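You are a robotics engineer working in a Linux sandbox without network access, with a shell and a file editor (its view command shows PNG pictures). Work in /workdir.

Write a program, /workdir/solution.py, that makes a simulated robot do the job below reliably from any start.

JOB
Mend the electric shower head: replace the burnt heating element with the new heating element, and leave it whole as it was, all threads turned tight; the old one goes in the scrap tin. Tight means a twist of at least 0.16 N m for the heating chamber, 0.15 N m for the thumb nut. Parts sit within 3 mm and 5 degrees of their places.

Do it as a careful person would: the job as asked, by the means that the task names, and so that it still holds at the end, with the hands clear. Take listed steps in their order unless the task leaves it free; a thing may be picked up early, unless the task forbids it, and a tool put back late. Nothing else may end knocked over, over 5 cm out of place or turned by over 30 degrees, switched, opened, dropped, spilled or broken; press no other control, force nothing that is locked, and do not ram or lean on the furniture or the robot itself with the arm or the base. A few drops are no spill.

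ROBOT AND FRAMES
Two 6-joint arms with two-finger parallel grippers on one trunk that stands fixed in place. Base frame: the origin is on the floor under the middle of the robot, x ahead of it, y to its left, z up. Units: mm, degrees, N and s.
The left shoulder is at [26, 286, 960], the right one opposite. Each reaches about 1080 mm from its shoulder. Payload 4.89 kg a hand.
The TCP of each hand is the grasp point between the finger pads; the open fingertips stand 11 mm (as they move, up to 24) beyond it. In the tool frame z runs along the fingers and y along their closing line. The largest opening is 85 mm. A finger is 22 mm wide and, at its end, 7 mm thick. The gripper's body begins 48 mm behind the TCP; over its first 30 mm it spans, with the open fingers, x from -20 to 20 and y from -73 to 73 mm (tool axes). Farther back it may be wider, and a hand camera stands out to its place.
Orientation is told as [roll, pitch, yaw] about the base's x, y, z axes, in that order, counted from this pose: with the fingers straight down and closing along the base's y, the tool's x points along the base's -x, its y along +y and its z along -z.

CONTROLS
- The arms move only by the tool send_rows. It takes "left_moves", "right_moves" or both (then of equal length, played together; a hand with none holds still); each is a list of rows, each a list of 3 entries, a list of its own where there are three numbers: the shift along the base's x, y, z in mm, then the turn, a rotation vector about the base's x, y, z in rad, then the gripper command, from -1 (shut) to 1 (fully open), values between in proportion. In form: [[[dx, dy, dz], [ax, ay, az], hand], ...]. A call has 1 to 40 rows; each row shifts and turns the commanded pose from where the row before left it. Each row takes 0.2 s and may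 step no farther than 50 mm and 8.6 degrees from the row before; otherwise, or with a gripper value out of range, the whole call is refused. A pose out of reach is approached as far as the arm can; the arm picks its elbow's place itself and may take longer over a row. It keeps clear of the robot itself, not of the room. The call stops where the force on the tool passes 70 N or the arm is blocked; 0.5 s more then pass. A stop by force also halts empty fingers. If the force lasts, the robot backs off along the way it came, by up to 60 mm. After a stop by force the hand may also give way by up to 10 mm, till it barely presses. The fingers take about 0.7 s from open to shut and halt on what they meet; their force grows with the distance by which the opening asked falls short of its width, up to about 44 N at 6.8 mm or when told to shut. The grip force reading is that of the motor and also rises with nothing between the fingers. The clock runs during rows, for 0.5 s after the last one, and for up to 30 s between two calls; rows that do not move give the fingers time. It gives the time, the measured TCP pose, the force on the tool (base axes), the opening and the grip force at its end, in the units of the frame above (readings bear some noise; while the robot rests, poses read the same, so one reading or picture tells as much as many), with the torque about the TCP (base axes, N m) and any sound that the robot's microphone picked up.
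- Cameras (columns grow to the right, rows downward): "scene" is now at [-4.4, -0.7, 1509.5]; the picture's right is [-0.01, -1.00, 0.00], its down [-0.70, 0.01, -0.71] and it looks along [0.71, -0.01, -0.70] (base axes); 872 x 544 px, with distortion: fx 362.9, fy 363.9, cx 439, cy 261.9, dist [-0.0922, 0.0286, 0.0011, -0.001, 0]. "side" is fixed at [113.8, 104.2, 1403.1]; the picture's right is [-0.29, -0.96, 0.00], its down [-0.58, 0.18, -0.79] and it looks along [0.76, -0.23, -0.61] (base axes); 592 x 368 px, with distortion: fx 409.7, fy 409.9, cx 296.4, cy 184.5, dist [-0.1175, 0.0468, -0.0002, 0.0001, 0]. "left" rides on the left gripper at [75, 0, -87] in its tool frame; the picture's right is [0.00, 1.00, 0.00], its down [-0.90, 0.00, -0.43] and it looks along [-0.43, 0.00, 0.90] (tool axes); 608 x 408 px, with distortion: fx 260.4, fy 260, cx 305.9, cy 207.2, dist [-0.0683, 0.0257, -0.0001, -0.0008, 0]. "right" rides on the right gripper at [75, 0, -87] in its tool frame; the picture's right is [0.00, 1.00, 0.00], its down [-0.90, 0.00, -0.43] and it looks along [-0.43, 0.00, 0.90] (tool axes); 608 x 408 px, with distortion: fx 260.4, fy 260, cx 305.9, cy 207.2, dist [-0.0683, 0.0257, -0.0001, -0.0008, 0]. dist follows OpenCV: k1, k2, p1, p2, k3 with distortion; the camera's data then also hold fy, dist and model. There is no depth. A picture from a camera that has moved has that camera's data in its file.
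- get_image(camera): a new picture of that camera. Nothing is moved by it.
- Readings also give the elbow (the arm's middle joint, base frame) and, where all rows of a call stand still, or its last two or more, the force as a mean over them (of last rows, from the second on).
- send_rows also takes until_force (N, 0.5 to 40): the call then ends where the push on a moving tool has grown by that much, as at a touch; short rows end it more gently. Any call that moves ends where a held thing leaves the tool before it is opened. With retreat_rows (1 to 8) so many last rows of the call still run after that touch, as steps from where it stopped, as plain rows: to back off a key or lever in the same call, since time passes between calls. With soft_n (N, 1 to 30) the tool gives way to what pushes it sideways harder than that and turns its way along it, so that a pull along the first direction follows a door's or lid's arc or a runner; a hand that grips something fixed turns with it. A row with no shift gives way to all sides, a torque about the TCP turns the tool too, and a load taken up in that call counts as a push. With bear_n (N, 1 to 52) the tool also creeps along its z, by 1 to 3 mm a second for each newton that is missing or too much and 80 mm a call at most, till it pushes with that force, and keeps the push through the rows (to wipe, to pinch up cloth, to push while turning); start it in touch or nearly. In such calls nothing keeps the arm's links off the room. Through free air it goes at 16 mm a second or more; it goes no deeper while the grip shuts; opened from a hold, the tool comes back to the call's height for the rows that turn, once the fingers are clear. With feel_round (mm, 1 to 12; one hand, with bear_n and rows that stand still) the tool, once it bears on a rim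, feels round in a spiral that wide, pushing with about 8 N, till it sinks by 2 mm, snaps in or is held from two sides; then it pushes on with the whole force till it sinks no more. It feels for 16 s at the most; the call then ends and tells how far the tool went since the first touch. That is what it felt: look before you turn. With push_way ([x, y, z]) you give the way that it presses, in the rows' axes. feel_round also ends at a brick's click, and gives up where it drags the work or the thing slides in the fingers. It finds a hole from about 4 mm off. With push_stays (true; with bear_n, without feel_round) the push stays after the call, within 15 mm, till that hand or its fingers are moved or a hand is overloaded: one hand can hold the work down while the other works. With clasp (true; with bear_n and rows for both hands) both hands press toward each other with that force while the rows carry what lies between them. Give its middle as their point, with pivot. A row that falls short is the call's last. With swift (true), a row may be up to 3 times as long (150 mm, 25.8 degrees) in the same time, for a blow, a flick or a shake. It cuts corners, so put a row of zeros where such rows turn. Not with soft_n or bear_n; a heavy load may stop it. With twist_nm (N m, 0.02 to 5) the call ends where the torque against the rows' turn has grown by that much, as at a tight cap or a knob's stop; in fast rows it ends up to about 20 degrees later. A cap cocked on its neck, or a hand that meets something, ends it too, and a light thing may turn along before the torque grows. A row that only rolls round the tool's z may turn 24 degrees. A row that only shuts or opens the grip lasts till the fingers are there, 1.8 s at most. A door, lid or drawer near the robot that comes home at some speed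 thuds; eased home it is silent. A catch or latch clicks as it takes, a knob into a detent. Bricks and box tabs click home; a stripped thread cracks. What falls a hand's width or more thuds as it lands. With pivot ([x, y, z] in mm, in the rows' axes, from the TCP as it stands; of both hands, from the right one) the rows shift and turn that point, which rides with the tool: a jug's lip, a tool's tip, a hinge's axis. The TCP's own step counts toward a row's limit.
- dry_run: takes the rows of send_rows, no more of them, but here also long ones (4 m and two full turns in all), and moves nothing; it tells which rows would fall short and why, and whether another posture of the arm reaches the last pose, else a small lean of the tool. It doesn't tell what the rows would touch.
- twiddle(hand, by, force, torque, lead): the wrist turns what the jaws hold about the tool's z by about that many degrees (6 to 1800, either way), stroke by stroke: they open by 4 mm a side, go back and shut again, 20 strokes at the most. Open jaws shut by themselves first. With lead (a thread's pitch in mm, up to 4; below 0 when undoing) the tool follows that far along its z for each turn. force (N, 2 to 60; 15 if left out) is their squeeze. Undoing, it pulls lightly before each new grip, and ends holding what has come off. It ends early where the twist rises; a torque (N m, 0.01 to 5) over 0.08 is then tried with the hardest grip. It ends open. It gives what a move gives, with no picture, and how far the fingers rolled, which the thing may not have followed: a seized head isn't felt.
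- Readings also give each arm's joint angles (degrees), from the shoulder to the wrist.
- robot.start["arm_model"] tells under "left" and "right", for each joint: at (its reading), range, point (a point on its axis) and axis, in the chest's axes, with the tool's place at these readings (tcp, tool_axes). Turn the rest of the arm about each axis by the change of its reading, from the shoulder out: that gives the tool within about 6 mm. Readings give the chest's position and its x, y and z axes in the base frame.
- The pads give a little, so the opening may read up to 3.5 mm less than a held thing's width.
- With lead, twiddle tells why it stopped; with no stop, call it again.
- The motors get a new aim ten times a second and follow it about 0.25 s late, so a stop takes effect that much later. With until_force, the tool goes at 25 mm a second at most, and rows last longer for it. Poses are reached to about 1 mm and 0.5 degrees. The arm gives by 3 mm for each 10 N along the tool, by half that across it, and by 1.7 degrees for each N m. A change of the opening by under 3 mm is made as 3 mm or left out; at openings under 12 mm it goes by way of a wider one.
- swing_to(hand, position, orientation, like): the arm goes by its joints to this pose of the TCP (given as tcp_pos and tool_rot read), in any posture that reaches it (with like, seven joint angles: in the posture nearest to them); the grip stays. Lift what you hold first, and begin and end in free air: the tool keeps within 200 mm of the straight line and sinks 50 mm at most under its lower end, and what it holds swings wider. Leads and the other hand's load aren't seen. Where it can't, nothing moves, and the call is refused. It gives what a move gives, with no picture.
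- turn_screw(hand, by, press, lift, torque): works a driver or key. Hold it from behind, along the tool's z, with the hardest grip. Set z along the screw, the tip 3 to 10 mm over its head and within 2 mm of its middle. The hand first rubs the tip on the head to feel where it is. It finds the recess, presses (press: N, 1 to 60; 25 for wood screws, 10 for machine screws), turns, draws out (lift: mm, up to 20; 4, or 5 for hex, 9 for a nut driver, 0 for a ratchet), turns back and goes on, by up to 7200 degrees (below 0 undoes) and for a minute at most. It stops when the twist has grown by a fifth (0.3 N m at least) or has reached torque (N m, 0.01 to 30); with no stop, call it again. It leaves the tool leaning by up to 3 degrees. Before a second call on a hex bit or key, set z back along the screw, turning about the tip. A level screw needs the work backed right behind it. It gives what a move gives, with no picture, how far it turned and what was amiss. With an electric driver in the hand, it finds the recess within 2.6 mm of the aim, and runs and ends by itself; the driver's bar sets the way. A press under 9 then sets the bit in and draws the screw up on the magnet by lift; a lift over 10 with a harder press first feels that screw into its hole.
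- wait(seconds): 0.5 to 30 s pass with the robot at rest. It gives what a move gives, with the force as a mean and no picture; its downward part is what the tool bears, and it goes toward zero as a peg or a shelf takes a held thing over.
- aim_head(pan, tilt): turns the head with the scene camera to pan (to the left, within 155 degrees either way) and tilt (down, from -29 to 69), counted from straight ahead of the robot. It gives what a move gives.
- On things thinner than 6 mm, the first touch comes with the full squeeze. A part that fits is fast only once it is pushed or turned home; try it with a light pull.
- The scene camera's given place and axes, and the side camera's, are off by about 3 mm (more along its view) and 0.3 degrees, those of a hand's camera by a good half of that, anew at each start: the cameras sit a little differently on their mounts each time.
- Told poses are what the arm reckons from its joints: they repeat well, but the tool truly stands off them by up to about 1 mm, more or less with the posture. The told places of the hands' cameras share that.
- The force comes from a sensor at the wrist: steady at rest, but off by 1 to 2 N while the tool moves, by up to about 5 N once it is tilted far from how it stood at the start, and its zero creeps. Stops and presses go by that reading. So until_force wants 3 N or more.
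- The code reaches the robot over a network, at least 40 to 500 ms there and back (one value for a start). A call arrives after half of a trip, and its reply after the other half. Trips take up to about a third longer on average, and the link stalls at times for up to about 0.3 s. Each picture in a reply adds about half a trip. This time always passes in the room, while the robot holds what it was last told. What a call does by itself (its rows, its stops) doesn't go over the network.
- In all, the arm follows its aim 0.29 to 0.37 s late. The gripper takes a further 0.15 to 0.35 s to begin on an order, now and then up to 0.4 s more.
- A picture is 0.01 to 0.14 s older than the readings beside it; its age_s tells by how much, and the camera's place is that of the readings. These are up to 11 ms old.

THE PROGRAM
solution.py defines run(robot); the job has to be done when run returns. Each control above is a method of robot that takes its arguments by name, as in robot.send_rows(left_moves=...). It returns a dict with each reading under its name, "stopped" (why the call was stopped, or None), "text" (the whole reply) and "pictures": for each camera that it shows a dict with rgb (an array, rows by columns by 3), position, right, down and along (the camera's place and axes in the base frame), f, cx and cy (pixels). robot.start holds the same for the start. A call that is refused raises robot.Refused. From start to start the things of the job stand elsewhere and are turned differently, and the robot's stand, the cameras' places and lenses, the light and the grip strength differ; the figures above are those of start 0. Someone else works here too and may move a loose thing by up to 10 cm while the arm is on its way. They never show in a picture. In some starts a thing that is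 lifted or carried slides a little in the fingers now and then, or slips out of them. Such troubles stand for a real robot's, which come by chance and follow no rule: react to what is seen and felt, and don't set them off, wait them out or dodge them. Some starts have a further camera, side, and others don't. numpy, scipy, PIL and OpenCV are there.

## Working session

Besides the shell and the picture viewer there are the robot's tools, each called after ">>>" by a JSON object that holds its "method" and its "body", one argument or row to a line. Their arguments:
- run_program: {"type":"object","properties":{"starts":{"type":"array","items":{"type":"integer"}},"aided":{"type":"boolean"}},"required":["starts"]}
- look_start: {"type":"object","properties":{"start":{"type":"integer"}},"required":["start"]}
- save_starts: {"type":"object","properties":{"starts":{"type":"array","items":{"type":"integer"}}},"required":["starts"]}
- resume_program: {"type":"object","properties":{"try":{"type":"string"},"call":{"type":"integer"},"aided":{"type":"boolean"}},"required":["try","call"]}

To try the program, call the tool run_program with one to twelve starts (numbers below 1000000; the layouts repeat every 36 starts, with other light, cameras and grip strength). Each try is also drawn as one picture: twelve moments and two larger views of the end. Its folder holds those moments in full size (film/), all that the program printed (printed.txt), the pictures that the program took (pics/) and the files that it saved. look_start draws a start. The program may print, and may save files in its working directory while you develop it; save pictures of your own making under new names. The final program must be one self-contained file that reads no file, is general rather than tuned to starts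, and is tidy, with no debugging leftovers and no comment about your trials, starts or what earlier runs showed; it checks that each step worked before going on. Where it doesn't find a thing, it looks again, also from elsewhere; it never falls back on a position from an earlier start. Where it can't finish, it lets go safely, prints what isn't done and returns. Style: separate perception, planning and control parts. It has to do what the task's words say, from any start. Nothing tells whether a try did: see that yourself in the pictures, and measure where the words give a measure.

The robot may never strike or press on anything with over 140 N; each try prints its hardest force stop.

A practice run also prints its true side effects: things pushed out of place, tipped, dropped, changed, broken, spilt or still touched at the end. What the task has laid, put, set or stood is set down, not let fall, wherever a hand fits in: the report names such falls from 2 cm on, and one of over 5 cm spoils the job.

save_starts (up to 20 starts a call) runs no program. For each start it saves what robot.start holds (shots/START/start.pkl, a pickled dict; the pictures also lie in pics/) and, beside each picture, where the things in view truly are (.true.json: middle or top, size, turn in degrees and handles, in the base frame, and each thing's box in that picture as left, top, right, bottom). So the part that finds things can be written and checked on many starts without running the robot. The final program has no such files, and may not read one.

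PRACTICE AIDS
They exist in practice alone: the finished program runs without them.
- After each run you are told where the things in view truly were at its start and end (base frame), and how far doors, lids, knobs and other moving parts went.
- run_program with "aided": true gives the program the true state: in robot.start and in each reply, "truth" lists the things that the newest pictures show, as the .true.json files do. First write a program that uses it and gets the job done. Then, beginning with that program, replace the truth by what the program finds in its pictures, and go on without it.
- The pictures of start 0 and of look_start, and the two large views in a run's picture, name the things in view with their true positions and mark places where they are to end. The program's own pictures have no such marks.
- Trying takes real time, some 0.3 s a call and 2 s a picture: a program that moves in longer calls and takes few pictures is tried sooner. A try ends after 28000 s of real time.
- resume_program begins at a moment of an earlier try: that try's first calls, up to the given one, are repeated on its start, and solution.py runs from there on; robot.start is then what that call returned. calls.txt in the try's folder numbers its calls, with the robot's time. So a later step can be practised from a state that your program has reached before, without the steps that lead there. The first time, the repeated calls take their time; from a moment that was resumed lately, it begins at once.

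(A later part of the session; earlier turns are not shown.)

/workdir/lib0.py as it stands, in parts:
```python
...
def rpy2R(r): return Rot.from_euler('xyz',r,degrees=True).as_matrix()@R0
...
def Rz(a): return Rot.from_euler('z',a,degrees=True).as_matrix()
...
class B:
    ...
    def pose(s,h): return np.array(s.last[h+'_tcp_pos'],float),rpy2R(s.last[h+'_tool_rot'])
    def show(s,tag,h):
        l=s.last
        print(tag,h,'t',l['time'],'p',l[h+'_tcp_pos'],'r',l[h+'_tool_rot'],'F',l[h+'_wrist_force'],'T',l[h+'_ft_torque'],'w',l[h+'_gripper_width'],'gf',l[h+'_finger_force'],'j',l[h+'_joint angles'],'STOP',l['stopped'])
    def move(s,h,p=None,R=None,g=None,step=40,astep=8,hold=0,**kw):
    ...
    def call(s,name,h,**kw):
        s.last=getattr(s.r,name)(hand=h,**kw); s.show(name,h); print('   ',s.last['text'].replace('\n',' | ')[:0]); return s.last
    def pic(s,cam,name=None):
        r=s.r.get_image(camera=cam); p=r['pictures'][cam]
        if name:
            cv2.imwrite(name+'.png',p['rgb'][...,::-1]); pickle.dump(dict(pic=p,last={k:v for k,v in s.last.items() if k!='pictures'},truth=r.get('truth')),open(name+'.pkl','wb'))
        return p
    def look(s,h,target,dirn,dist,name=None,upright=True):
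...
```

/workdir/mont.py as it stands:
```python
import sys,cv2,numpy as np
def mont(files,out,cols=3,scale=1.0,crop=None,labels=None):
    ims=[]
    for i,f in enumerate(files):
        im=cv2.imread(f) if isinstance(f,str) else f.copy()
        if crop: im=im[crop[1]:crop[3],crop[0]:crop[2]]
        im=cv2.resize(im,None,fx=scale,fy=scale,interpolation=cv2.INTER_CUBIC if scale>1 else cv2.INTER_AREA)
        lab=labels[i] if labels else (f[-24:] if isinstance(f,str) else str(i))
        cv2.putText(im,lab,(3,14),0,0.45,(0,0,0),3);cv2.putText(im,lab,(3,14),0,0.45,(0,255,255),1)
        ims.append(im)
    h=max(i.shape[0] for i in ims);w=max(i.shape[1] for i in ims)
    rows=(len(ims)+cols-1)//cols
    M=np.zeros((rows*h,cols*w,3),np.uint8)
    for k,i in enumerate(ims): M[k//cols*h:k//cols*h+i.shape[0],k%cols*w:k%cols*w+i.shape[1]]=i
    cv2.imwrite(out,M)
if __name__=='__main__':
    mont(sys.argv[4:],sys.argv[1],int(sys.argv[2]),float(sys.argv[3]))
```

View /workdir/v/a.png

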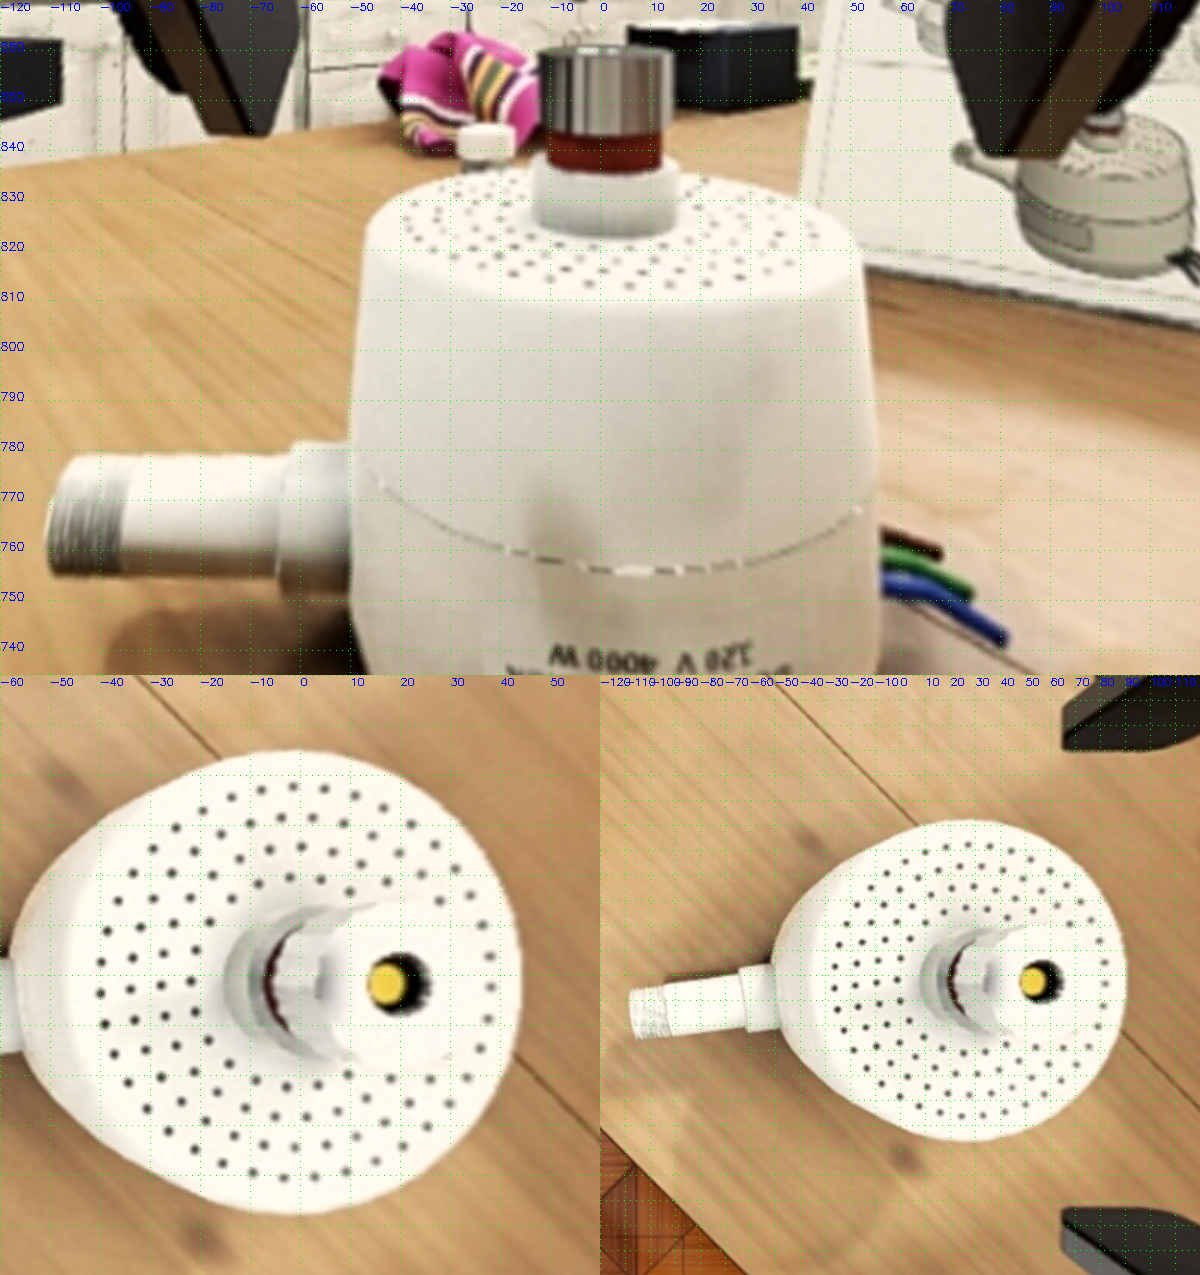

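```bash
cd /workdir; cat >> lib0.py <<'E'
def G(w): return float(np.clip(w/85*2-1,-1,1))
def extra(l):
    keys=('time','left_','right_','chest','head')
    print('   TEXT:',' | '.join(x for x in l['text'].split('\n') if not x.startswith(keys)), [k for k in l if not k.startswith(keys) and k not in('text','stopped','pictures','truth')])
def truth(l,names=None):
    for t in l.get('truth',[]) or []:
        if 'napkin' in t['name'] or 'leaflet' in t['name'] or 'tin' in t['name'].split(): continue
        print('      ',{k:v for k,v in t.items() if k!='box'})
E
cat lib0.py > solution.py; cat >> solution.py <<'E'
def run(robot):
    b=B(robot)
    s=np.array([668,-86,0.]); yaw=8
    u=Rz(yaw)@[1,0,0]
    R=rpy2R([0,-50,yaw]); 
    tip=s-u*84+[0,0,768]
    p=tip-R[:,2]*8
    b.move('left',p-R[:,2]*100+[0,0,50],R,G(60))
    b.move('left',p-R[:,2]*50)
    b.move('left',p,step=15)
    b.pic('left','l_0')
    b.move('left',g=-1,hold=4)
    b.pic('left','l_1')
    Rr=rpy2R([0,0,90])
    b.move('right',s+[0,0,950],Rr,G(50))
    b.move('right',s+[0,0,872],Rr,step=15)
    b.pic('right','r_0'); b.pic('scene','sc_0')
    b.move('right',g=-1,hold=3)
    b.pic('right','r_1')
    for i in range(3):
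        l=b.call('twiddle','right',by=-720,force=30,torque=0.6,lead=-1.5); extra(l)
        b.show('','left')
        b.pic('right','r_2%d'%i); truth(robot.get_image(camera='side'))
        if l['right_finger_force']>5 or l['stopped']: break
E
```

```text
(no output)
```

>>> {"method": "run_program", "body": {
  "starts": [1],
  "aided": true
}}

```text
start 1: the program ran to its end; ended at 214 s after 21 calls; force stops 0; side effects: shower body is still touched; shower nut is still touched; picture: runs/005_start1/film.png
truly, at the start (base frame, mm): shower body middle [652.0, -88.0, 765.0], turned 8.0 degrees; spray face middle [668.0, -86.0, 814.0], turned 8.0 degrees; seal ring middle [668.0, -86.0, 842.0], turned 8.0 degrees; new heating element middle [618.0, 138.0, 775.0], turned -52.0 degrees; thumb nut middle [668.0, -86.0, 853.0], turned 8.0 degrees; scrap tin top [990.0, -245.0, 744.0], turned -53.0 degrees; spares block middle [618.0, 138.0, 750.0], turned -52.0 degrees; woven napkin middle [570.0, 460.0, 768.0], its own corners [[625.0, 475.0, 765.0], [527.0, 453.0, 740.0], [583.0, 377.0, 740.0], [668.0, 491.0, 740.0]], 23% lying open
truly, at the end (base frame, mm): shower body middle [652.0, -88.0, 765.0], turned 8.0 degrees; spray face middle [669.0, -85.0, 814.0], turned 8.0 degrees; seal ring middle [669.0, -85.0, 842.0], turned 8.0 degrees; new heating element middle [618.0, 138.0, 775.0], turned -52.0 degrees; thumb nut middle [669.0, -86.0, 865.0], turned 15.0 degrees; scrap tin top [990.0, -245.0, 744.0], turned -53.0 degrees; spares block middle [618.0, 138.0, 750.0], turned -52.0 degrees; scrap tin middle [990.0, -245.0, 756.0], turned -53.0 degrees; leaflet middle [984.0, 160.0, 873.0], turned -27.0 degrees
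s']
 left t 148.8 p [579.6, -98.2, 772.9] r [-0.3, -50.0, 8.4] F [0.0, 0.9, 0.4] T [-0.2, 0.01, -0.16] w 20.7 gf 27.1 j [46.2, 54.1, 0.0, 95.4, 184.4, 128.4, 42.0] STOP None
       {'name': 'shower body', 'centre': [652.0, -88.0, 765.0], 'size': [180.0, 98.0, 50.0], 'yaw': 8.0, 'tilt': 0, 'foot_top_z': [740.0, 790.0]}
       {'name': 'spray face', 'centre': [669.0, -85.0, 814.0], 'size': [100.0, 98.0, 48.0], 'yaw': 8.0, 'tilt': 0, 'foot_top_z': [790.0, 838.0]}
       {'name': 'seal ring', 'centre': [669.0, -85.0, 842.0], 'size': [23.0, 22.0, 8.0], 'yaw': 8.0, 'tilt': 0, 'foot_top_z': [838.0, 846.0]}
       {'name': 'new heating element', 'centre': [618.0, 138.0, 775.0], 'size': [25.0, 25.0, 53.0], 'yaw': -52.0, 'tilt': 0, 'foot_top_z': [749.0, 802.0]}
       {'name': 'thumb nut', 'centre': [669.0, -86.0, 858.0], 'size': [26.0, 25.0, 14.0], 'yaw': 11.0, 'tilt': 0, 'foot_top_z': [851.0, 865.0]}
       {'name': 'spares block', 'centre': [618.0, 138.0, 750.0], 'size': [70.0, 70.0, 20.0], 'yaw': -52.0, 'tilt': 0, 'foot_top_z': [740.0, 760.0]}
twiddle right t 213.5 p [668.8, -87.0, 884.4] r [0.9, -0.3, 88.4] F [-0.1, 0.4, -0.2] T [-0.02, -0.01, 0.01] w 24.8 gf 27.1 j [17.4, 34.0, 0.0, 84.0, 117.3, 89.4, -71.0] STOP it has come off its thread and is still held
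    
   TEXT: fingers rolled: -720.0 | strokes: 5 | stopped: it has come off its thread and is still held ['fingers rolled', 'strokes']
 left t 213.5 p [579.6, -98.2, 772.8] r [-0.1, -50.0, 8.3] F [0.2, 0.5, -0.1] T [-0.1, 0.0, -0.08] w 20.7 gf 27.0 j [46.2, 54.1, 0.0, 95.4, 184.2, 128.4, 42.0] STOP it has come off its thread and is still held
       {'name': 'shower body', 'centre': [652.0, -88.0, 765.0], 'size': [180.0, 98.0, 50.0], 'yaw': 8.0, 'tilt': 0, 'foot_top_z': [740.0, 790.0]}
       {'name': 'spray face', 'centre': [669.0, -85.0, 814.0], 'size': [100.0, 98.0, 48.0], 'yaw': 8.0, 'tilt': 0, 'foot_top_z': [790.0, 838.0]}
       {'name': 'seal ring', 'centre': [669.0, -85.0, 842.0], 'size': [23.0, 22.0, 8.0], 'yaw': 8.0, 'tilt': 0, 'foot_top_z': [838.0, 846.0]}
       {'name': 'new heating element', 'centre': [618.0, 138.0, 775.0], 'size': [25.0, 25.0, 53.0], 'yaw': -52.0, 'tilt': 0, 'foot_top_z': [749.0, 802.0]}
       {'name': 'thumb nut', 'centre': [669.0, -86.0, 865.0], 'size': [26.0, 25.0, 14.0], 'yaw': 15.0, 'tilt': 1, 'foot_top_z': [858.0, 872.0]}
       {'name': 'spares block', 'centre': [618.0, 138.0, 750.0], 'size': [70.0, 70.0, 20.0], 'yaw': -52.0, 'tilt': 0, 'foot_top_z': [740.0, 760.0]}
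```

```bash
cd /workdir/runs/005_start1; grep -v "^       {" printed.txt; cat calls.txt;  python3 /workdir/mont.py /workdir/v/a.png 3 1 l_?.png r_*.png sc_0.png
```

```text
move left t 2.4 p [503.1, -109.5, 887.6] r [0.0, -49.9, 8.2] F [0.1, 0.6, 1.2] T [-0.09, 0.13, -0.11] w 60.3 gf 0.0 j [52.3, 38.0, 0.0, 102.3, 170.5, 131.7, 48.8] STOP None
move left t 3.7 p [540.2, -104.1, 805.7] r [-0.1, -50.0, 8.2] F [-0.6, 0.7, 0.6] T [-0.08, 0.0, -0.1] w 60.3 gf 0.1 j [49.3, 48.7, 0.0, 99.4, 180.8, 130.2, 45.2] STOP None
move left t 5.3 p [579.3, -98.4, 773.0] r [-0.1, -49.9, 8.2] F [-0.1, 0.2, 0.3] T [-0.05, 0.02, -0.08] w 60.3 gf 0.1 j [46.3, 54.1, 0.0, 95.4, 184.1, 128.5, 42.0] STOP None
move left t 7.8 p [579.3, -98.4, 773.1] r [-0.2, -50.0, 8.3] F [-0.2, 0.3, 0.5] T [-0.08, 0.0, -0.06] w 20.7 gf 27.0 j [46.2, 54.1, 0.0, 95.4, 184.2, 128.4, 42.0] STOP None
move right t 11.1 p [667.8, -86.2, 949.7] r [-0.1, 0.2, 90.1] F [-0.3, 0.1, 0.3] T [0.01, -0.06, 0.01] w 50.3 gf 0.0 j [17.7, 30.0, 0.0, 80.3, 110.4, 90.2, -72.4] STOP None
move right t 13.0 p [668.1, -86.2, 871.7] r [-0.2, 0.1, 90.0] F [-0.1, 0.0, 0.3] T [0.01, -0.02, 0.03] w 50.0 gf 0.1 j [17.7, 34.5, 0.0, 85.5, 120.2, 90.2, -72.4] STOP None
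move right t 15.5 p [668.0, -86.1, 872.0] r [0.2, -0.2, 90.0] F [-0.2, 0.2, 0.7] T [0.04, 0.0, 0.02] w 25.5 gf 26.7 j [17.6, 34.6, 0.0, 85.4, 119.9, 89.8, -72.5] STOP None
twiddle right t 81.7 p [668.4, -85.9, 874.5] r [0.9, -0.2, 89.4] F [-0.2, 0.3, 0.2] T [-0.02, -0.02, 0.01] w 38.9 gf 0.0 j [17.4, 34.7, 0.0, 84.5, 118.4, 89.5, -72.0] STOP None
    
   TEXT: fingers rolled: -720.0 | strokes: 5 ['fingers rolled', 'strokes']
 left t 81.7 p [579.5, -98.2, 773.0] r [0.0, -49.9, 8.2] F [-0.4, -0.2, 0.9] T [0.04, 0.06, 0.04] w 20.7 gf 26.3 j [46.2, 54.1, 0.0, 95.3, 184.1, 128.5, 42.0] STOP None
twiddle right t 148.8 p [668.9, -86.3, 877.1] r [0.9, -0.2, 89.0] F [-0.1, 0.1, 0.4] T [-0.01, 0.0, 0.01] w 38.5 gf 0.1 j [17.4, 34.6, 0.0, 84.4, 118.2, 89.5, -71.6] STOP None
    
   TEXT: fingers rolled: -720.0 | strokes: 5 ['fingers rolled', 'strokes']
 left t 148.8 p [579.6, -98.2, 772.9] r [-0.3, -50.0, 8.4] F [0.0, 0.9, 0.4] T [-0.2, 0.01, -0.16] w 20.7 gf 27.1 j [46.2, 54.1, 0.0, 95.4, 184.4, 128.4, 42.0] STOP None
twiddle right t 213.5 p [668.8, -87.0, 884.4] r [0.9, -0.3, 88.4] F [-0.1, 0.4, -0.2] T [-0.02, -0.01, 0.01] w 24.8 gf 27.1 j [17.4, 34.0, 0.0, 84.0, 117.3, 89.4, -71.0] STOP it has come off its thread and is still held
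    
   TEXT: fingers rolled: -720.0 | strokes: 5 | stopped: it has come off its thread and is still held ['fingers rolled', 'strokes']
 left t 213.5 p [579.6, -98.2, 772.8] r [-0.1, -50.0, 8.3] F [0.2, 0.5, -0.1] T [-0.1, 0.0, -0.08] w 20.7 gf 27.0 j [46.2, 54.1, 0.0, 95.4, 184.2, 128.4, 42.0] STOP it has come off its thread and is still held
1 2.4 s send_rows
2 3.7 s send_rows
3 5.3 s send_rows
4 5.3 s get_image
5 7.8 s send_rows
6 7.8 s get_image
7 11.1 s send_rows
8 13.0 s send_rows
9 13.1 s get_image
10 13.2 s get_image
11 15.5 s send_rows
12 15.6 s get_image
13 81.7 s twiddle
14 81.7 s get_image
15 82.1 s get_image
16 148.8 s twiddle
17 148.9 s get_image
18 149.0 s get_image
19 213.5 s twiddle
20 213.6 s get_image
21 213.8 s get_image
```

View /workdir/v/a.png

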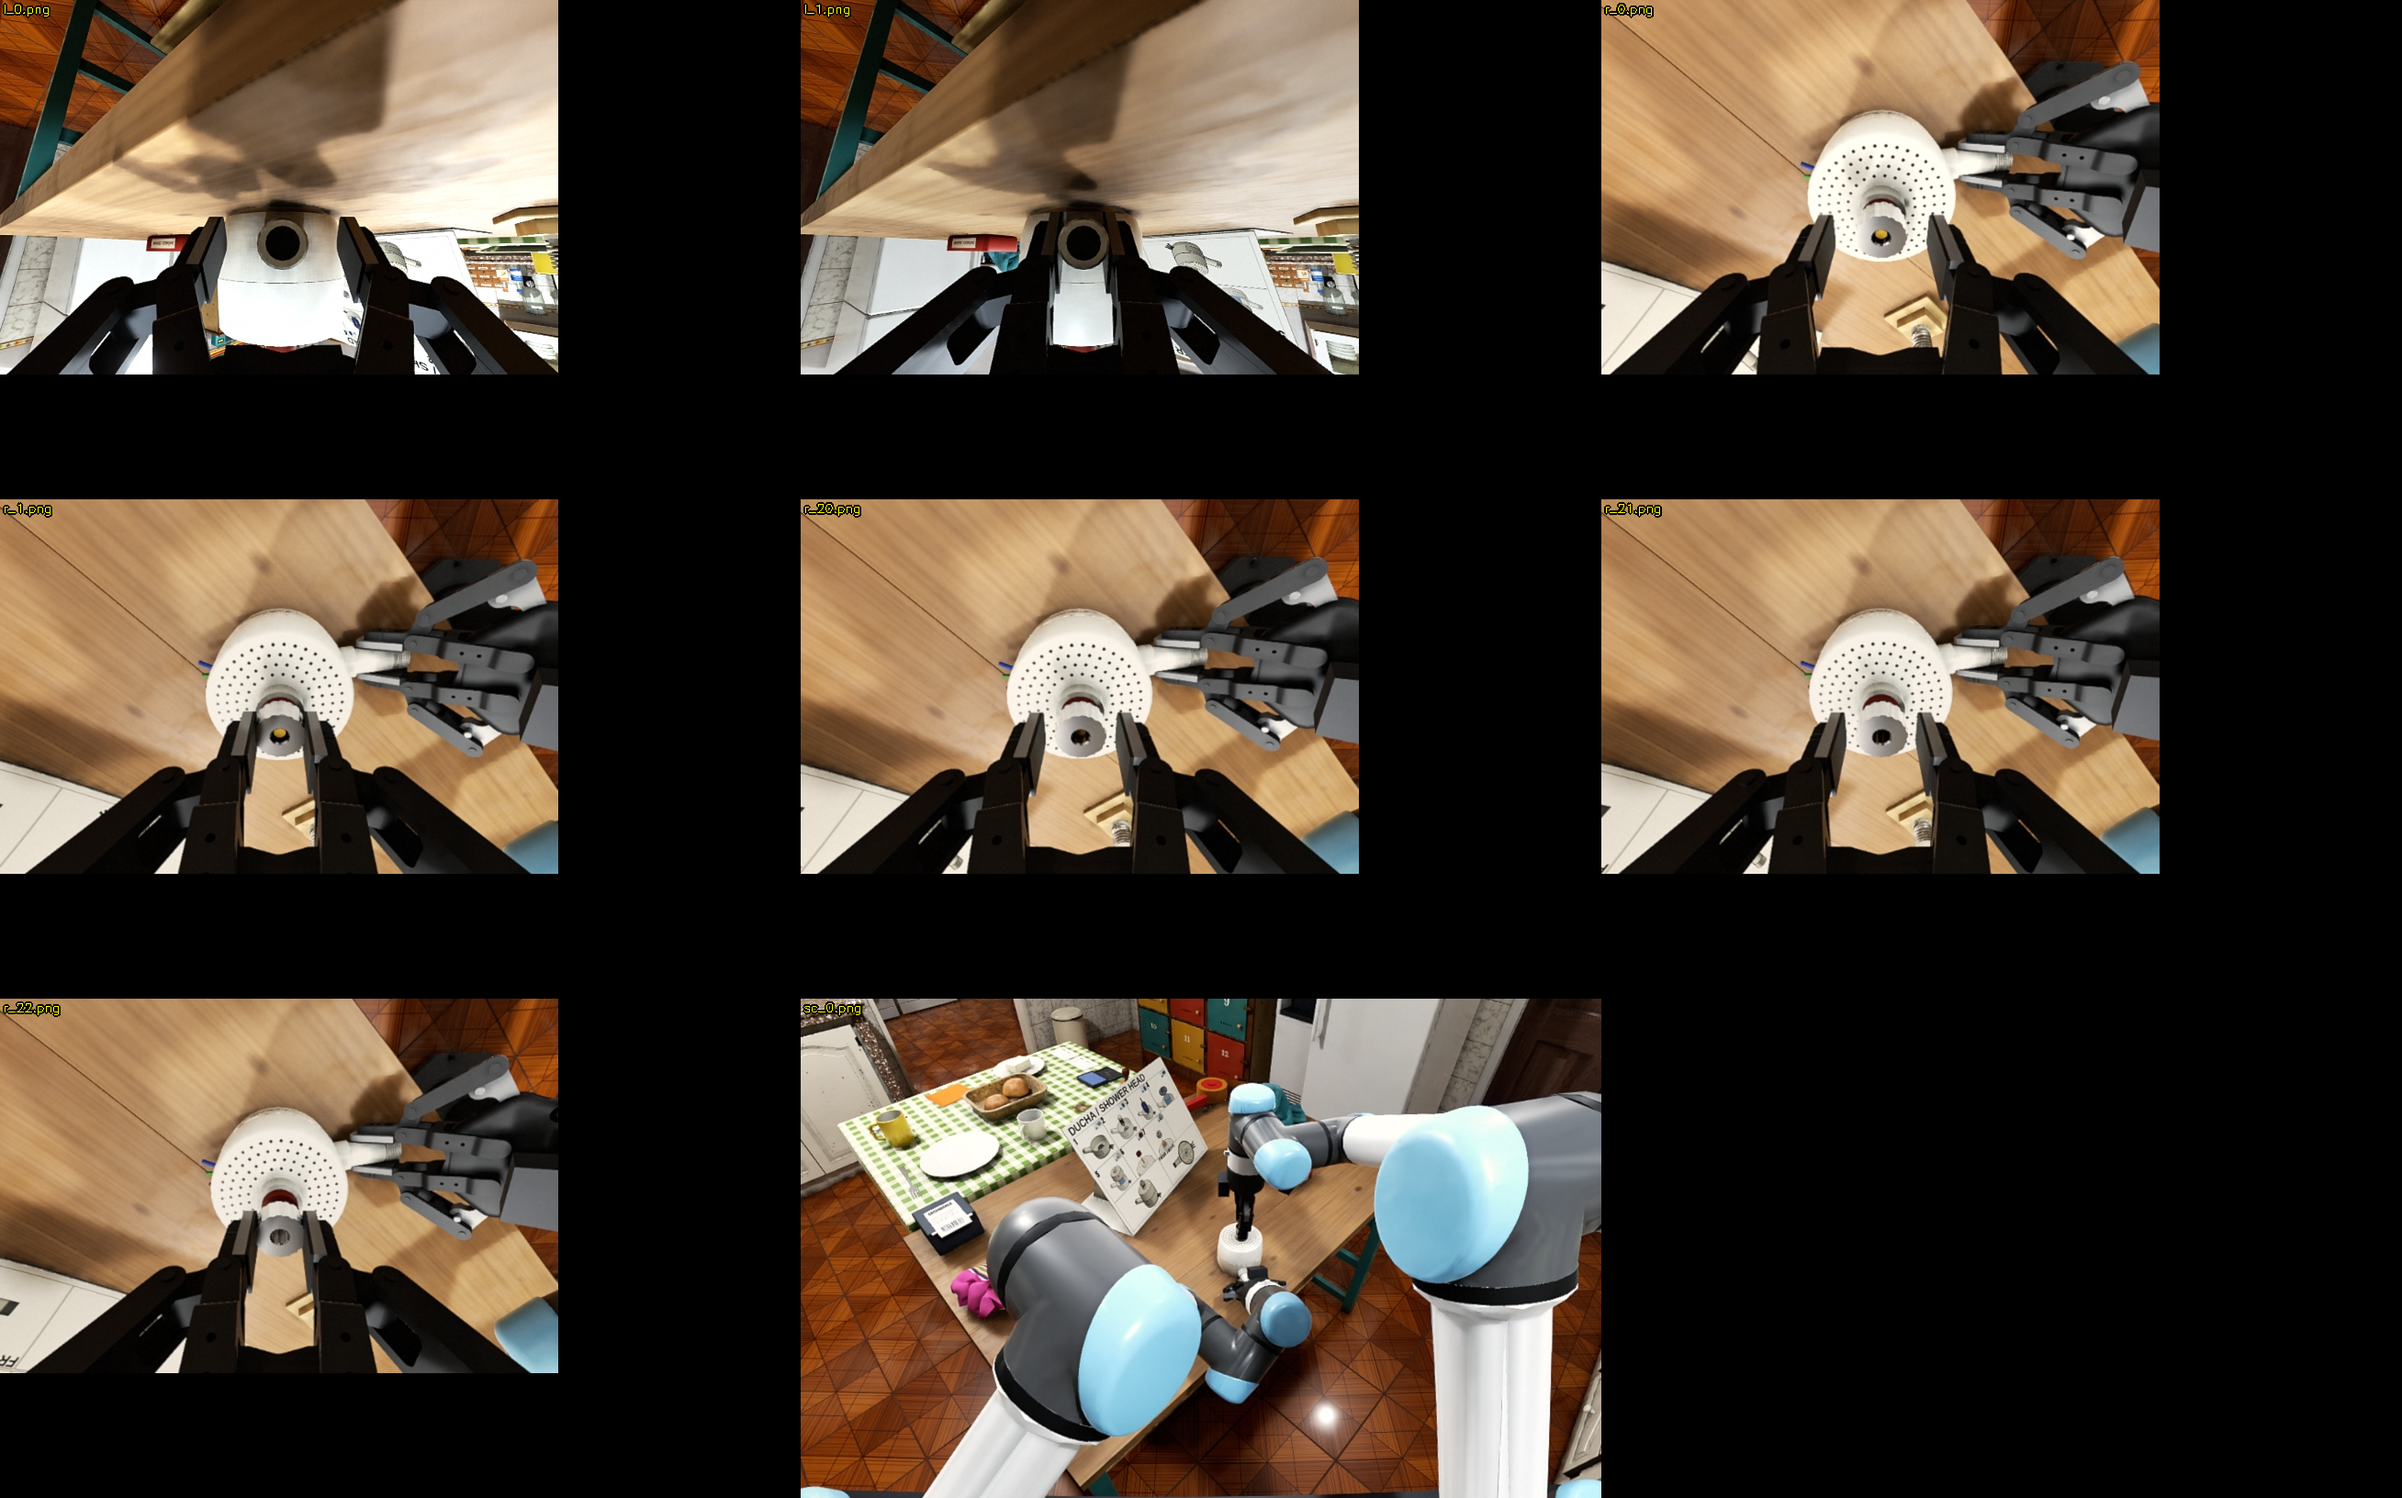

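```bash
cd /workdir; cat lib0.py > solution.py; cat >> solution.py <<'E'
def run(robot):
    b=B(robot); b.grip={'left':-1,'right':-1}
    s=np.array([668.5,-86,0.]); Rr=rpy2R([0,0,90]); h='right'
    def park(xy,ztcp,name,w):
        p,_=b.pose(h); b.move(h,[p[0],p[1],940],Rr,step=10); b.pic(h,name+'_lift')
        b.move(h,[xy[0],xy[1],940]); b.move(h,[xy[0],xy[1],ztcp+8])
        l=b.move(h,[xy[0],xy[1],ztcp-5],step=2,until_force=4); extra(l)
        b.move(h,g=G(w),hold=2); b.pic(h,name+'_put')
        b.move(h,[xy[0],xy[1],ztcp+60]); b.pic(h,name+'_over'); b.move(h,[xy[0],xy[1],940])
    park((760,-190),740+26,'nut',45)
    b.move(h,s+[0,0,940]); b.move(h,s+[0,0,863]); b.pic(h,'seal_pre')
    b.move(h,g=G(19),hold=3); b.pic(h,'seal_in')
    park((810,-140),740+25,'seal',45)
    b.move(h,s+[0,0,940]); b.move(h,s+[0,0,852]); b.pic(h,'face_pre')
    b.move(h,g=-1,hold=3); b.pic(h,'face_in')
    park((790,-20),740+62,'face',50)
    b.move(h,s+[0,0,940]);b.pic(h,'open_0'); b.move(h,s+[0,0,890]); b.pic(h,'open_1')
    truth(robot.get_image(camera='right'));truth(robot.get_image(camera='side'))
    def dr(az,el): return [np.cos(np.radians(az))*np.cos(np.radians(el)),np.sin(np.radians(az))*np.cos(np.radians(el)),-np.sin(np.radians(el))]
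    b.move(h,s+[0,-60,940],g=1)
    b.look('right',s+[0,0,810],dr(90,25),190,'open_2')
    b.move(h,s+[0,-60,940],Rr)
E
```

```text
(no output)
```

>>> {"method": "resume_program", "body": {
  "try": "runs/005_start1",
  "call": 19,
  "aided": true
}}

```text
start 1: the program ran to its end; ended at 269 s after 50 calls; force stops 0; side effects: shower body is still touched; picture: runs/006_start1/film.png
truly, at the start (base frame, mm): shower body middle [652.0, -88.0, 765.0], turned 8.0 degrees; spray face middle [668.0, -86.0, 814.0], turned 8.0 degrees; seal ring middle [668.0, -86.0, 842.0], turned 8.0 degrees; new heating element middle [618.0, 138.0, 775.0], turned -52.0 degrees; thumb nut middle [668.0, -86.0, 853.0], turned 8.0 degrees; scrap tin top [990.0, -245.0, 744.0], turned -53.0 degrees; spares block middle [618.0, 138.0, 750.0], turned -52.0 degrees; woven napkin middle [570.0, 460.0, 768.0], its own corners [[625.0, 475.0, 765.0], [527.0, 453.0, 740.0], [583.0, 377.0, 740.0], [668.0, 491.0, 740.0]], 23% lying open
truly, at the end (base frame, mm): shower body middle [652.0, -88.0, 765.0], turned 8.0 degrees; sieve disc middle [669.0, -85.0, 817.0], turned 8.0 degrees; spray face middle [791.0, -19.0, 764.0], turned 9.0 degrees; seal ring middle [810.0, -139.0, 744.0], turned 9.0 degrees; new heating element middle [618.0, 138.0, 775.0], turned -52.0 degrees; heating chamber middle [669.0, -85.0, 804.0], turned 8.0 degrees; thumb nut middle [760.0, -189.0, 747.0], turned 17.0 degrees; scrap tin top [990.0, -245.0, 744.0], turned -53.0 degrees; spares block middle [618.0, 138.0, 750.0], turned -52.0 degrees; scrap tin middle [990.0, -245.0, 756.0], turned -53.0 degrees; leaflet middle [984.0, 160.0, 873.0], turned -27.0 degrees
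, 'yaw': 9.0, 'tilt': 0, 'foot_top_z': [740.0, 788.0]}
       {'name': 'seal ring', 'centre': [810.0, -139.0, 744.0], 'size': [23.0, 22.0, 8.0], 'yaw': 9.0, 'tilt': 0, 'foot_top_z': [740.0, 748.0]}
       {'name': 'new heating element', 'centre': [618.0, 138.0, 775.0], 'size': [25.0, 25.0, 53.0], 'yaw': -52.0, 'tilt': 0, 'foot_top_z': [749.0, 802.0]}
       {'name': 'heating chamber', 'centre': [669.0, -85.0, 804.0], 'size': [48.0, 48.0, 104.0], 'yaw': 8.0, 'tilt': 0, 'foot_top_z': [752.0, 856.0]}
       {'name': 'thumb nut', 'centre': [760.0, -189.0, 747.0], 'size': [26.0, 25.0, 14.0], 'yaw': 17.0, 'tilt': 0, 'foot_top_z': [740.0, 754.0]}
       {'name': 'spares block', 'centre': [618.0, 138.0, 750.0], 'size': [70.0, 70.0, 20.0], 'yaw': -52.0, 'tilt': 0, 'foot_top_z': [740.0, 760.0]}
       {'name': 'shower body', 'centre': [652.0, -88.0, 765.0], 'size': [180.0, 98.0, 50.0], 'yaw': 8.0, 'tilt': 0, 'foot_top_z': [740.0, 790.0]}
       {'name': 'sieve disc', 'centre': [669.0, -85.0, 817.0], 'size': [64.0, 61.0, 14.0], 'yaw': 8.0, 'tilt': 0, 'foot_top_z': [810.0, 824.0]}
       {'name': 'spray face', 'centre': [791.0, -19.0, 764.0], 'size': [100.0, 98.0, 48.0], 'yaw': 9.0, 'tilt': 0, 'foot_top_z': [740.0, 788.0]}
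       {'name': 'seal ring', 'centre': [810.0, -139.0, 744.0], 'size': [23.0, 22.0, 8.0], 'yaw': 9.0, 'tilt': 0, 'foot_top_z': [740.0, 748.0]}
       {'name': 'new heating element', 'centre': [618.0, 138.0, 775.0], 'size': [25.0, 25.0, 53.0], 'yaw': -52.0, 'tilt': 0, 'foot_top_z': [749.0, 802.0]}
       {'name': 'heating chamber', 'centre': [669.0, -85.0, 804.0], 'size': [48.0, 48.0, 104.0], 'yaw': 8.0, 'tilt': 0, 'foot_top_z': [752.0, 856.0]}
       {'name': 'thumb nut', 'centre': [760.0, -189.0, 747.0], 'size': [26.0, 25.0, 14.0], 'yaw': 17.0, 'tilt': 0, 'foot_top_z': [740.0, 754.0]}
       {'name': 'spares block', 'centre': [618.0, 138.0, 750.0], 'size': [70.0, 70.0, 20.0], 'yaw': -52.0, 'tilt': 0, 'foot_top_z': [740.0, 760.0]}
move right t 265.6 p [668.2, -145.2, 939.9] r [-0.1, -0.2, 90.1] F [0.1, 0.1, -0.4] T [0.0, 0.03, -0.02] w 85.1 gf 0.0 j [12.7, 27.1, 0.0, 86.4, 113.7, 89.8, -77.4] STOP None
move right t 267.3 p [669.0, -145.6, 871.0] r [0.5, -39.1, 89.8] F [0.8, 1.1, 1.3] T [-0.22, 0.08, 0.18] w 85.1 gf 0.1 j [-1.1, 30.8, 0.0, 101.4, 130.8, 50.9, -91.6] STOP None
move right t 269.2 p [668.4, -145.7, 939.9] r [-0.2, -0.3, 90.1] F [0.4, 0.3, -0.4] T [-0.02, 0.06, -0.01] w 85.1 gf 0.0 j [12.6, 27.0, 0.0, 86.6, 113.9, 89.7, -77.5] STOP None
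```

```bash
cd /workdir/runs/006_start1; grep -v "^       {" printed.txt | cut -c1-150; tail -2 calls.txt;  python3 -c "
import sys; sys.path.insert(0,'/workdir')
from mont import mont
mont([x+'.png' for x in 'nut_lift nut_put nut_over seal_pre seal_in seal_lift seal_over face_pre face_lift face_over open_0 open_1 open_2'.split()],'/workdir/v/a.png',5,1.4,(170,80,440,360))"
```

```text
move right t 215.5 p [669.0, -86.4, 939.5] r [0.2, 0.0, 90.1] F [0.3, 0.2, -0.2] T [-0.02, 0.04, -0.01] w 24.8 gf 26.6 j [17.5, 30.7, 0.0, 80.8, 111.3
move right t 217.2 p [760.5, -190.2, 940.4] r [0.2, -0.1, 90.1] F [-0.1, 0.4, -0.4] T [-0.04, -0.01, 0.0] w 24.8 gf 26.8 j [7.7, 36.4, 0.0, 71.3, 107.
move right t 219.0 p [760.0, -190.1, 773.5] r [0.1, -0.1, 90.1] F [0.0, 0.3, 0.9] T [-0.02, 0.0, 0.02] w 24.8 gf 27.0 j [7.7, 46.9, 0.0, 79.8, 126.6, 
move right t 220.9 p [760.0, -190.0, 766.0] r [0.2, -0.1, 90.1] F [0.2, -0.1, 1.2] T [0.02, 0.01, 0.01] w 24.8 gf 26.6 j [7.7, 47.6, 0.0, 79.8, 127.3,
   TEXT: right joints allow a turn about the tool's z of: [250.0, -90.0] | stopped in row 7 (right hand): the force on the tool changed by as much as 
move right t 223.0 p [760.0, -190.0, 766.0] r [0.2, -0.1, 90.1] F [0.2, -0.2, 0.9] T [0.05, 0.03, 0.01] w 45.1 gf 0.0 j [7.7, 47.6, 0.0, 79.8, 127.3, 
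move right t 224.3 p [759.8, -189.9, 825.9] r [0.1, -0.1, 90.1] F [0.1, 0.1, -0.2] T [0.02, 0.03, 0.0] w 45.1 gf 0.2 j [7.7, 42.9, 0.0, 78.3, 121.1, 8
move right t 225.8 p [759.6, -190.1, 940.1] r [0.1, -0.1, 90.1] F [-0.2, 0.2, 0.1] T [-0.01, -0.02, -0.02] w 45.1 gf 0.1 j [7.7, 36.3, 0.0, 71.6, 107.
move right t 227.4 p [669.0, -86.4, 939.9] r [0.1, 0.0, 90.1] F [0.1, 0.0, 0.3] T [0.05, 0.01, 0.0] w 45.1 gf 0.0 j [17.6, 30.7, 0.0, 80.8, 111.4, 90.
move right t 228.5 p [668.6, -85.2, 862.8] r [0.2, 0.0, 90.1] F [0.4, 0.3, 0.9] T [-0.01, 0.06, 0.02] w 44.8 gf 0.1 j [17.6, 35.3, 0.0, 85.5, 120.7, 8
move right t 230.8 p [668.9, -86.2, 863.6] r [0.2, 0.0, 90.1] F [0.0, 0.2, 0.7] T [0.0, 0.02, 0.02] w 22.9 gf 10.9 j [17.6, 35.3, 0.0, 85.6, 120.7, 89
move right t 233.3 p [668.7, -86.0, 939.3] r [0.2, 0.0, 90.1] F [0.0, 0.4, 0.0] T [-0.03, 0.01, -0.01] w 22.9 gf 10.2 j [17.6, 30.7, 0.0, 80.8, 111.3,
move right t 235.0 p [809.3, -140.1, 940.2] r [-0.3, -0.1, 90.1] F [-0.3, 0.3, 0.1] T [-0.04, -0.04, 0.01] w 22.9 gf 10.1 j [10.8, 45.4, 0.0, 55.8, 10
move right t 236.8 p [810.5, -140.0, 773.4] r [-0.3, -0.1, 90.1] F [-0.1, 0.3, 0.4] T [-0.02, -0.01, 0.01] w 22.9 gf 10.5 j [10.8, 54.6, 0.0, 64.7, 11
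move right t 238.9 p [809.6, -139.7, 765.3] r [-0.3, 0.0, 90.1] F [0.1, -0.2, 0.8] T [0.04, -0.01, 0.01] w 22.9 gf 10.7 j [10.9, 55.1, 0.0, 65.0, 120.
   TEXT: right joints allow a turn about the tool's z of: [250.0, -90.0] | stopped in row 7 (right hand): the force on the tool changed by as much as 
move right t 240.7 p [809.6, -139.7, 765.3] r [-0.3, 0.0, 90.1] F [-0.1, -0.4, 0.1] T [0.09, -0.01, 0.01] w 45.1 gf 0.2 j [10.9, 55.1, 0.0, 65.0, 120.
move right t 242.0 p [809.7, -140.0, 825.2] r [-0.4, -0.1, 90.1] F [0.0, 0.3, -0.4] T [-0.02, 0.02, 0.0] w 45.1 gf 0.0 j [10.9, 51.0, 0.0, 63.3, 114.6
move right t 243.4 p [810.4, -140.4, 939.6] r [-0.4, 0.0, 90.1] F [-0.4, 0.8, -0.4] T [-0.1, -0.06, -0.01] w 45.1 gf 0.0 j [10.8, 45.6, 0.0, 55.7, 101
move right t 245.0 p [668.1, -86.0, 940.5] r [-0.5, 0.0, 90.1] F [0.4, 0.3, 0.5] T [0.0, 0.06, 0.02] w 44.8 gf 0.1 j [17.7, 30.4, 0.0, 81.3, 112.2, 90
move right t 246.4 p [668.9, -85.7, 852.0] r [-0.3, 0.0, 90.1] F [0.4, 0.0, 0.7] T [0.01, 0.05, 0.02] w 44.8 gf 0.0 j [17.7, 36.0, 0.0, 86.5, 122.7, 9
move right t 248.5 p [668.8, -85.8, 851.8] r [-0.3, 0.0, 90.1] F [0.1, 0.1, 0.5] T [0.0, 0.02, 0.03] w 28.9 gf 26.7 j [17.7, 36.0, 0.0, 86.5, 122.8, 9
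move right t 251.2 p [668.3, -85.7, 940.1] r [0.1, -0.1, 90.1] F [0.2, 0.0, -0.6] T [0.02, 0.02, 0.0] w 28.9 gf 26.6 j [17.6, 30.6, 0.0, 80.8, 111.4, 
move right t 252.9 p [790.3, -20.2, 940.0] r [0.1, -0.1, 90.1] F [-0.1, 0.2, -0.1] T [0.0, -0.03, 0.01] w 28.9 gf 27.4 j [19.4, 51.4, 0.0, 44.9, 96.2,
move right t 254.4 p [789.8, -20.5, 810.4] r [0.0, -0.1, 90.1] F [0.2, -0.1, 0.0] T [0.03, 0.03, 0.01] w 28.9 gf 26.5 j [19.4, 56.7, 0.0, 54.4, 111.1,
move right t 256.6 p [790.3, -19.2, 801.2] r [-0.1, -0.1, 90.1] F [0.2, -0.1, 1.2] T [0.02, -0.07, 0.01] w 28.9 gf 26.8 j [19.5, 57.4, 0.0, 54.5, 112.
   TEXT: right joints allow a turn about the tool's z of: [240.0, -100.0] | stopped in row 7 (right hand): the force on the tool changed by as much as
move right t 258.4 p [790.3, -19.2, 801.2] r [-0.1, -0.1, 90.1] F [0.4, 0.1, 0.4] T [-0.01, 0.07, 0.02] w 49.6 gf 0.1 j [19.5, 57.4, 0.0, 54.5, 112.0,
move right t 259.7 p [789.7, -20.5, 861.9] r [-0.1, -0.1, 90.1] F [0.1, 0.2, 0.0] T [-0.02, 0.01, -0.01] w 49.6 gf 0.1 j [19.4, 53.9, 0.0, 51.9, 105.9
move right t 261.0 p [790.4, -20.3, 940.6] r [-0.2, -0.1, 90.1] F [-0.2, 0.3, 0.0] T [-0.02, -0.02, -0.01] w 49.6 gf 0.0 j [19.4, 51.2, 0.0, 45.2, 96.
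move right t 262.5 p [667.8, -85.8, 939.2] r [-0.2, -0.2, 90.1] F [0.0, 0.1, -0.2] T [0.0, 0.03, 0.0] w 49.6 gf 0.0 j [17.6, 30.5, 0.0, 81.3, 112.0, 8
move right t 264.0 p [668.9, -86.5, 890.1] r [-0.1, -0.1, 90.1] F [0.1, 0.3, 0.6] T [-0.02, 0.02, 0.02] w 49.6 gf 0.0 j [17.6, 33.4, 0.0, 84.4, 117.9,
move right t 265.6 p [668.2, -145.2, 939.9] r [-0.1, -0.2, 90.1] F [0.1, 0.1, -0.4] T [0.0, 0.03, -0.02] w 85.1 gf 0.0 j [12.7, 27.1, 0.0, 86.4, 113.7
move right t 267.3 p [669.0, -145.6, 871.0] r [0.5, -39.1, 89.8] F [0.8, 1.1, 1.3] T [-0.22, 0.08, 0.18] w 85.1 gf 0.1 j [-1.1, 30.8, 0.0, 101.4, 130.
move right t 269.2 p [668.4, -145.7, 939.9] r [-0.2, -0.3, 90.1] F [0.4, 0.3, -0.4] T [-0.02, 0.06, -0.01] w 85.1 gf 0.0 j [12.6, 27.0, 0.0, 86.6, 113
68 267.4 s get_image
69 269.2 s send_rows
```

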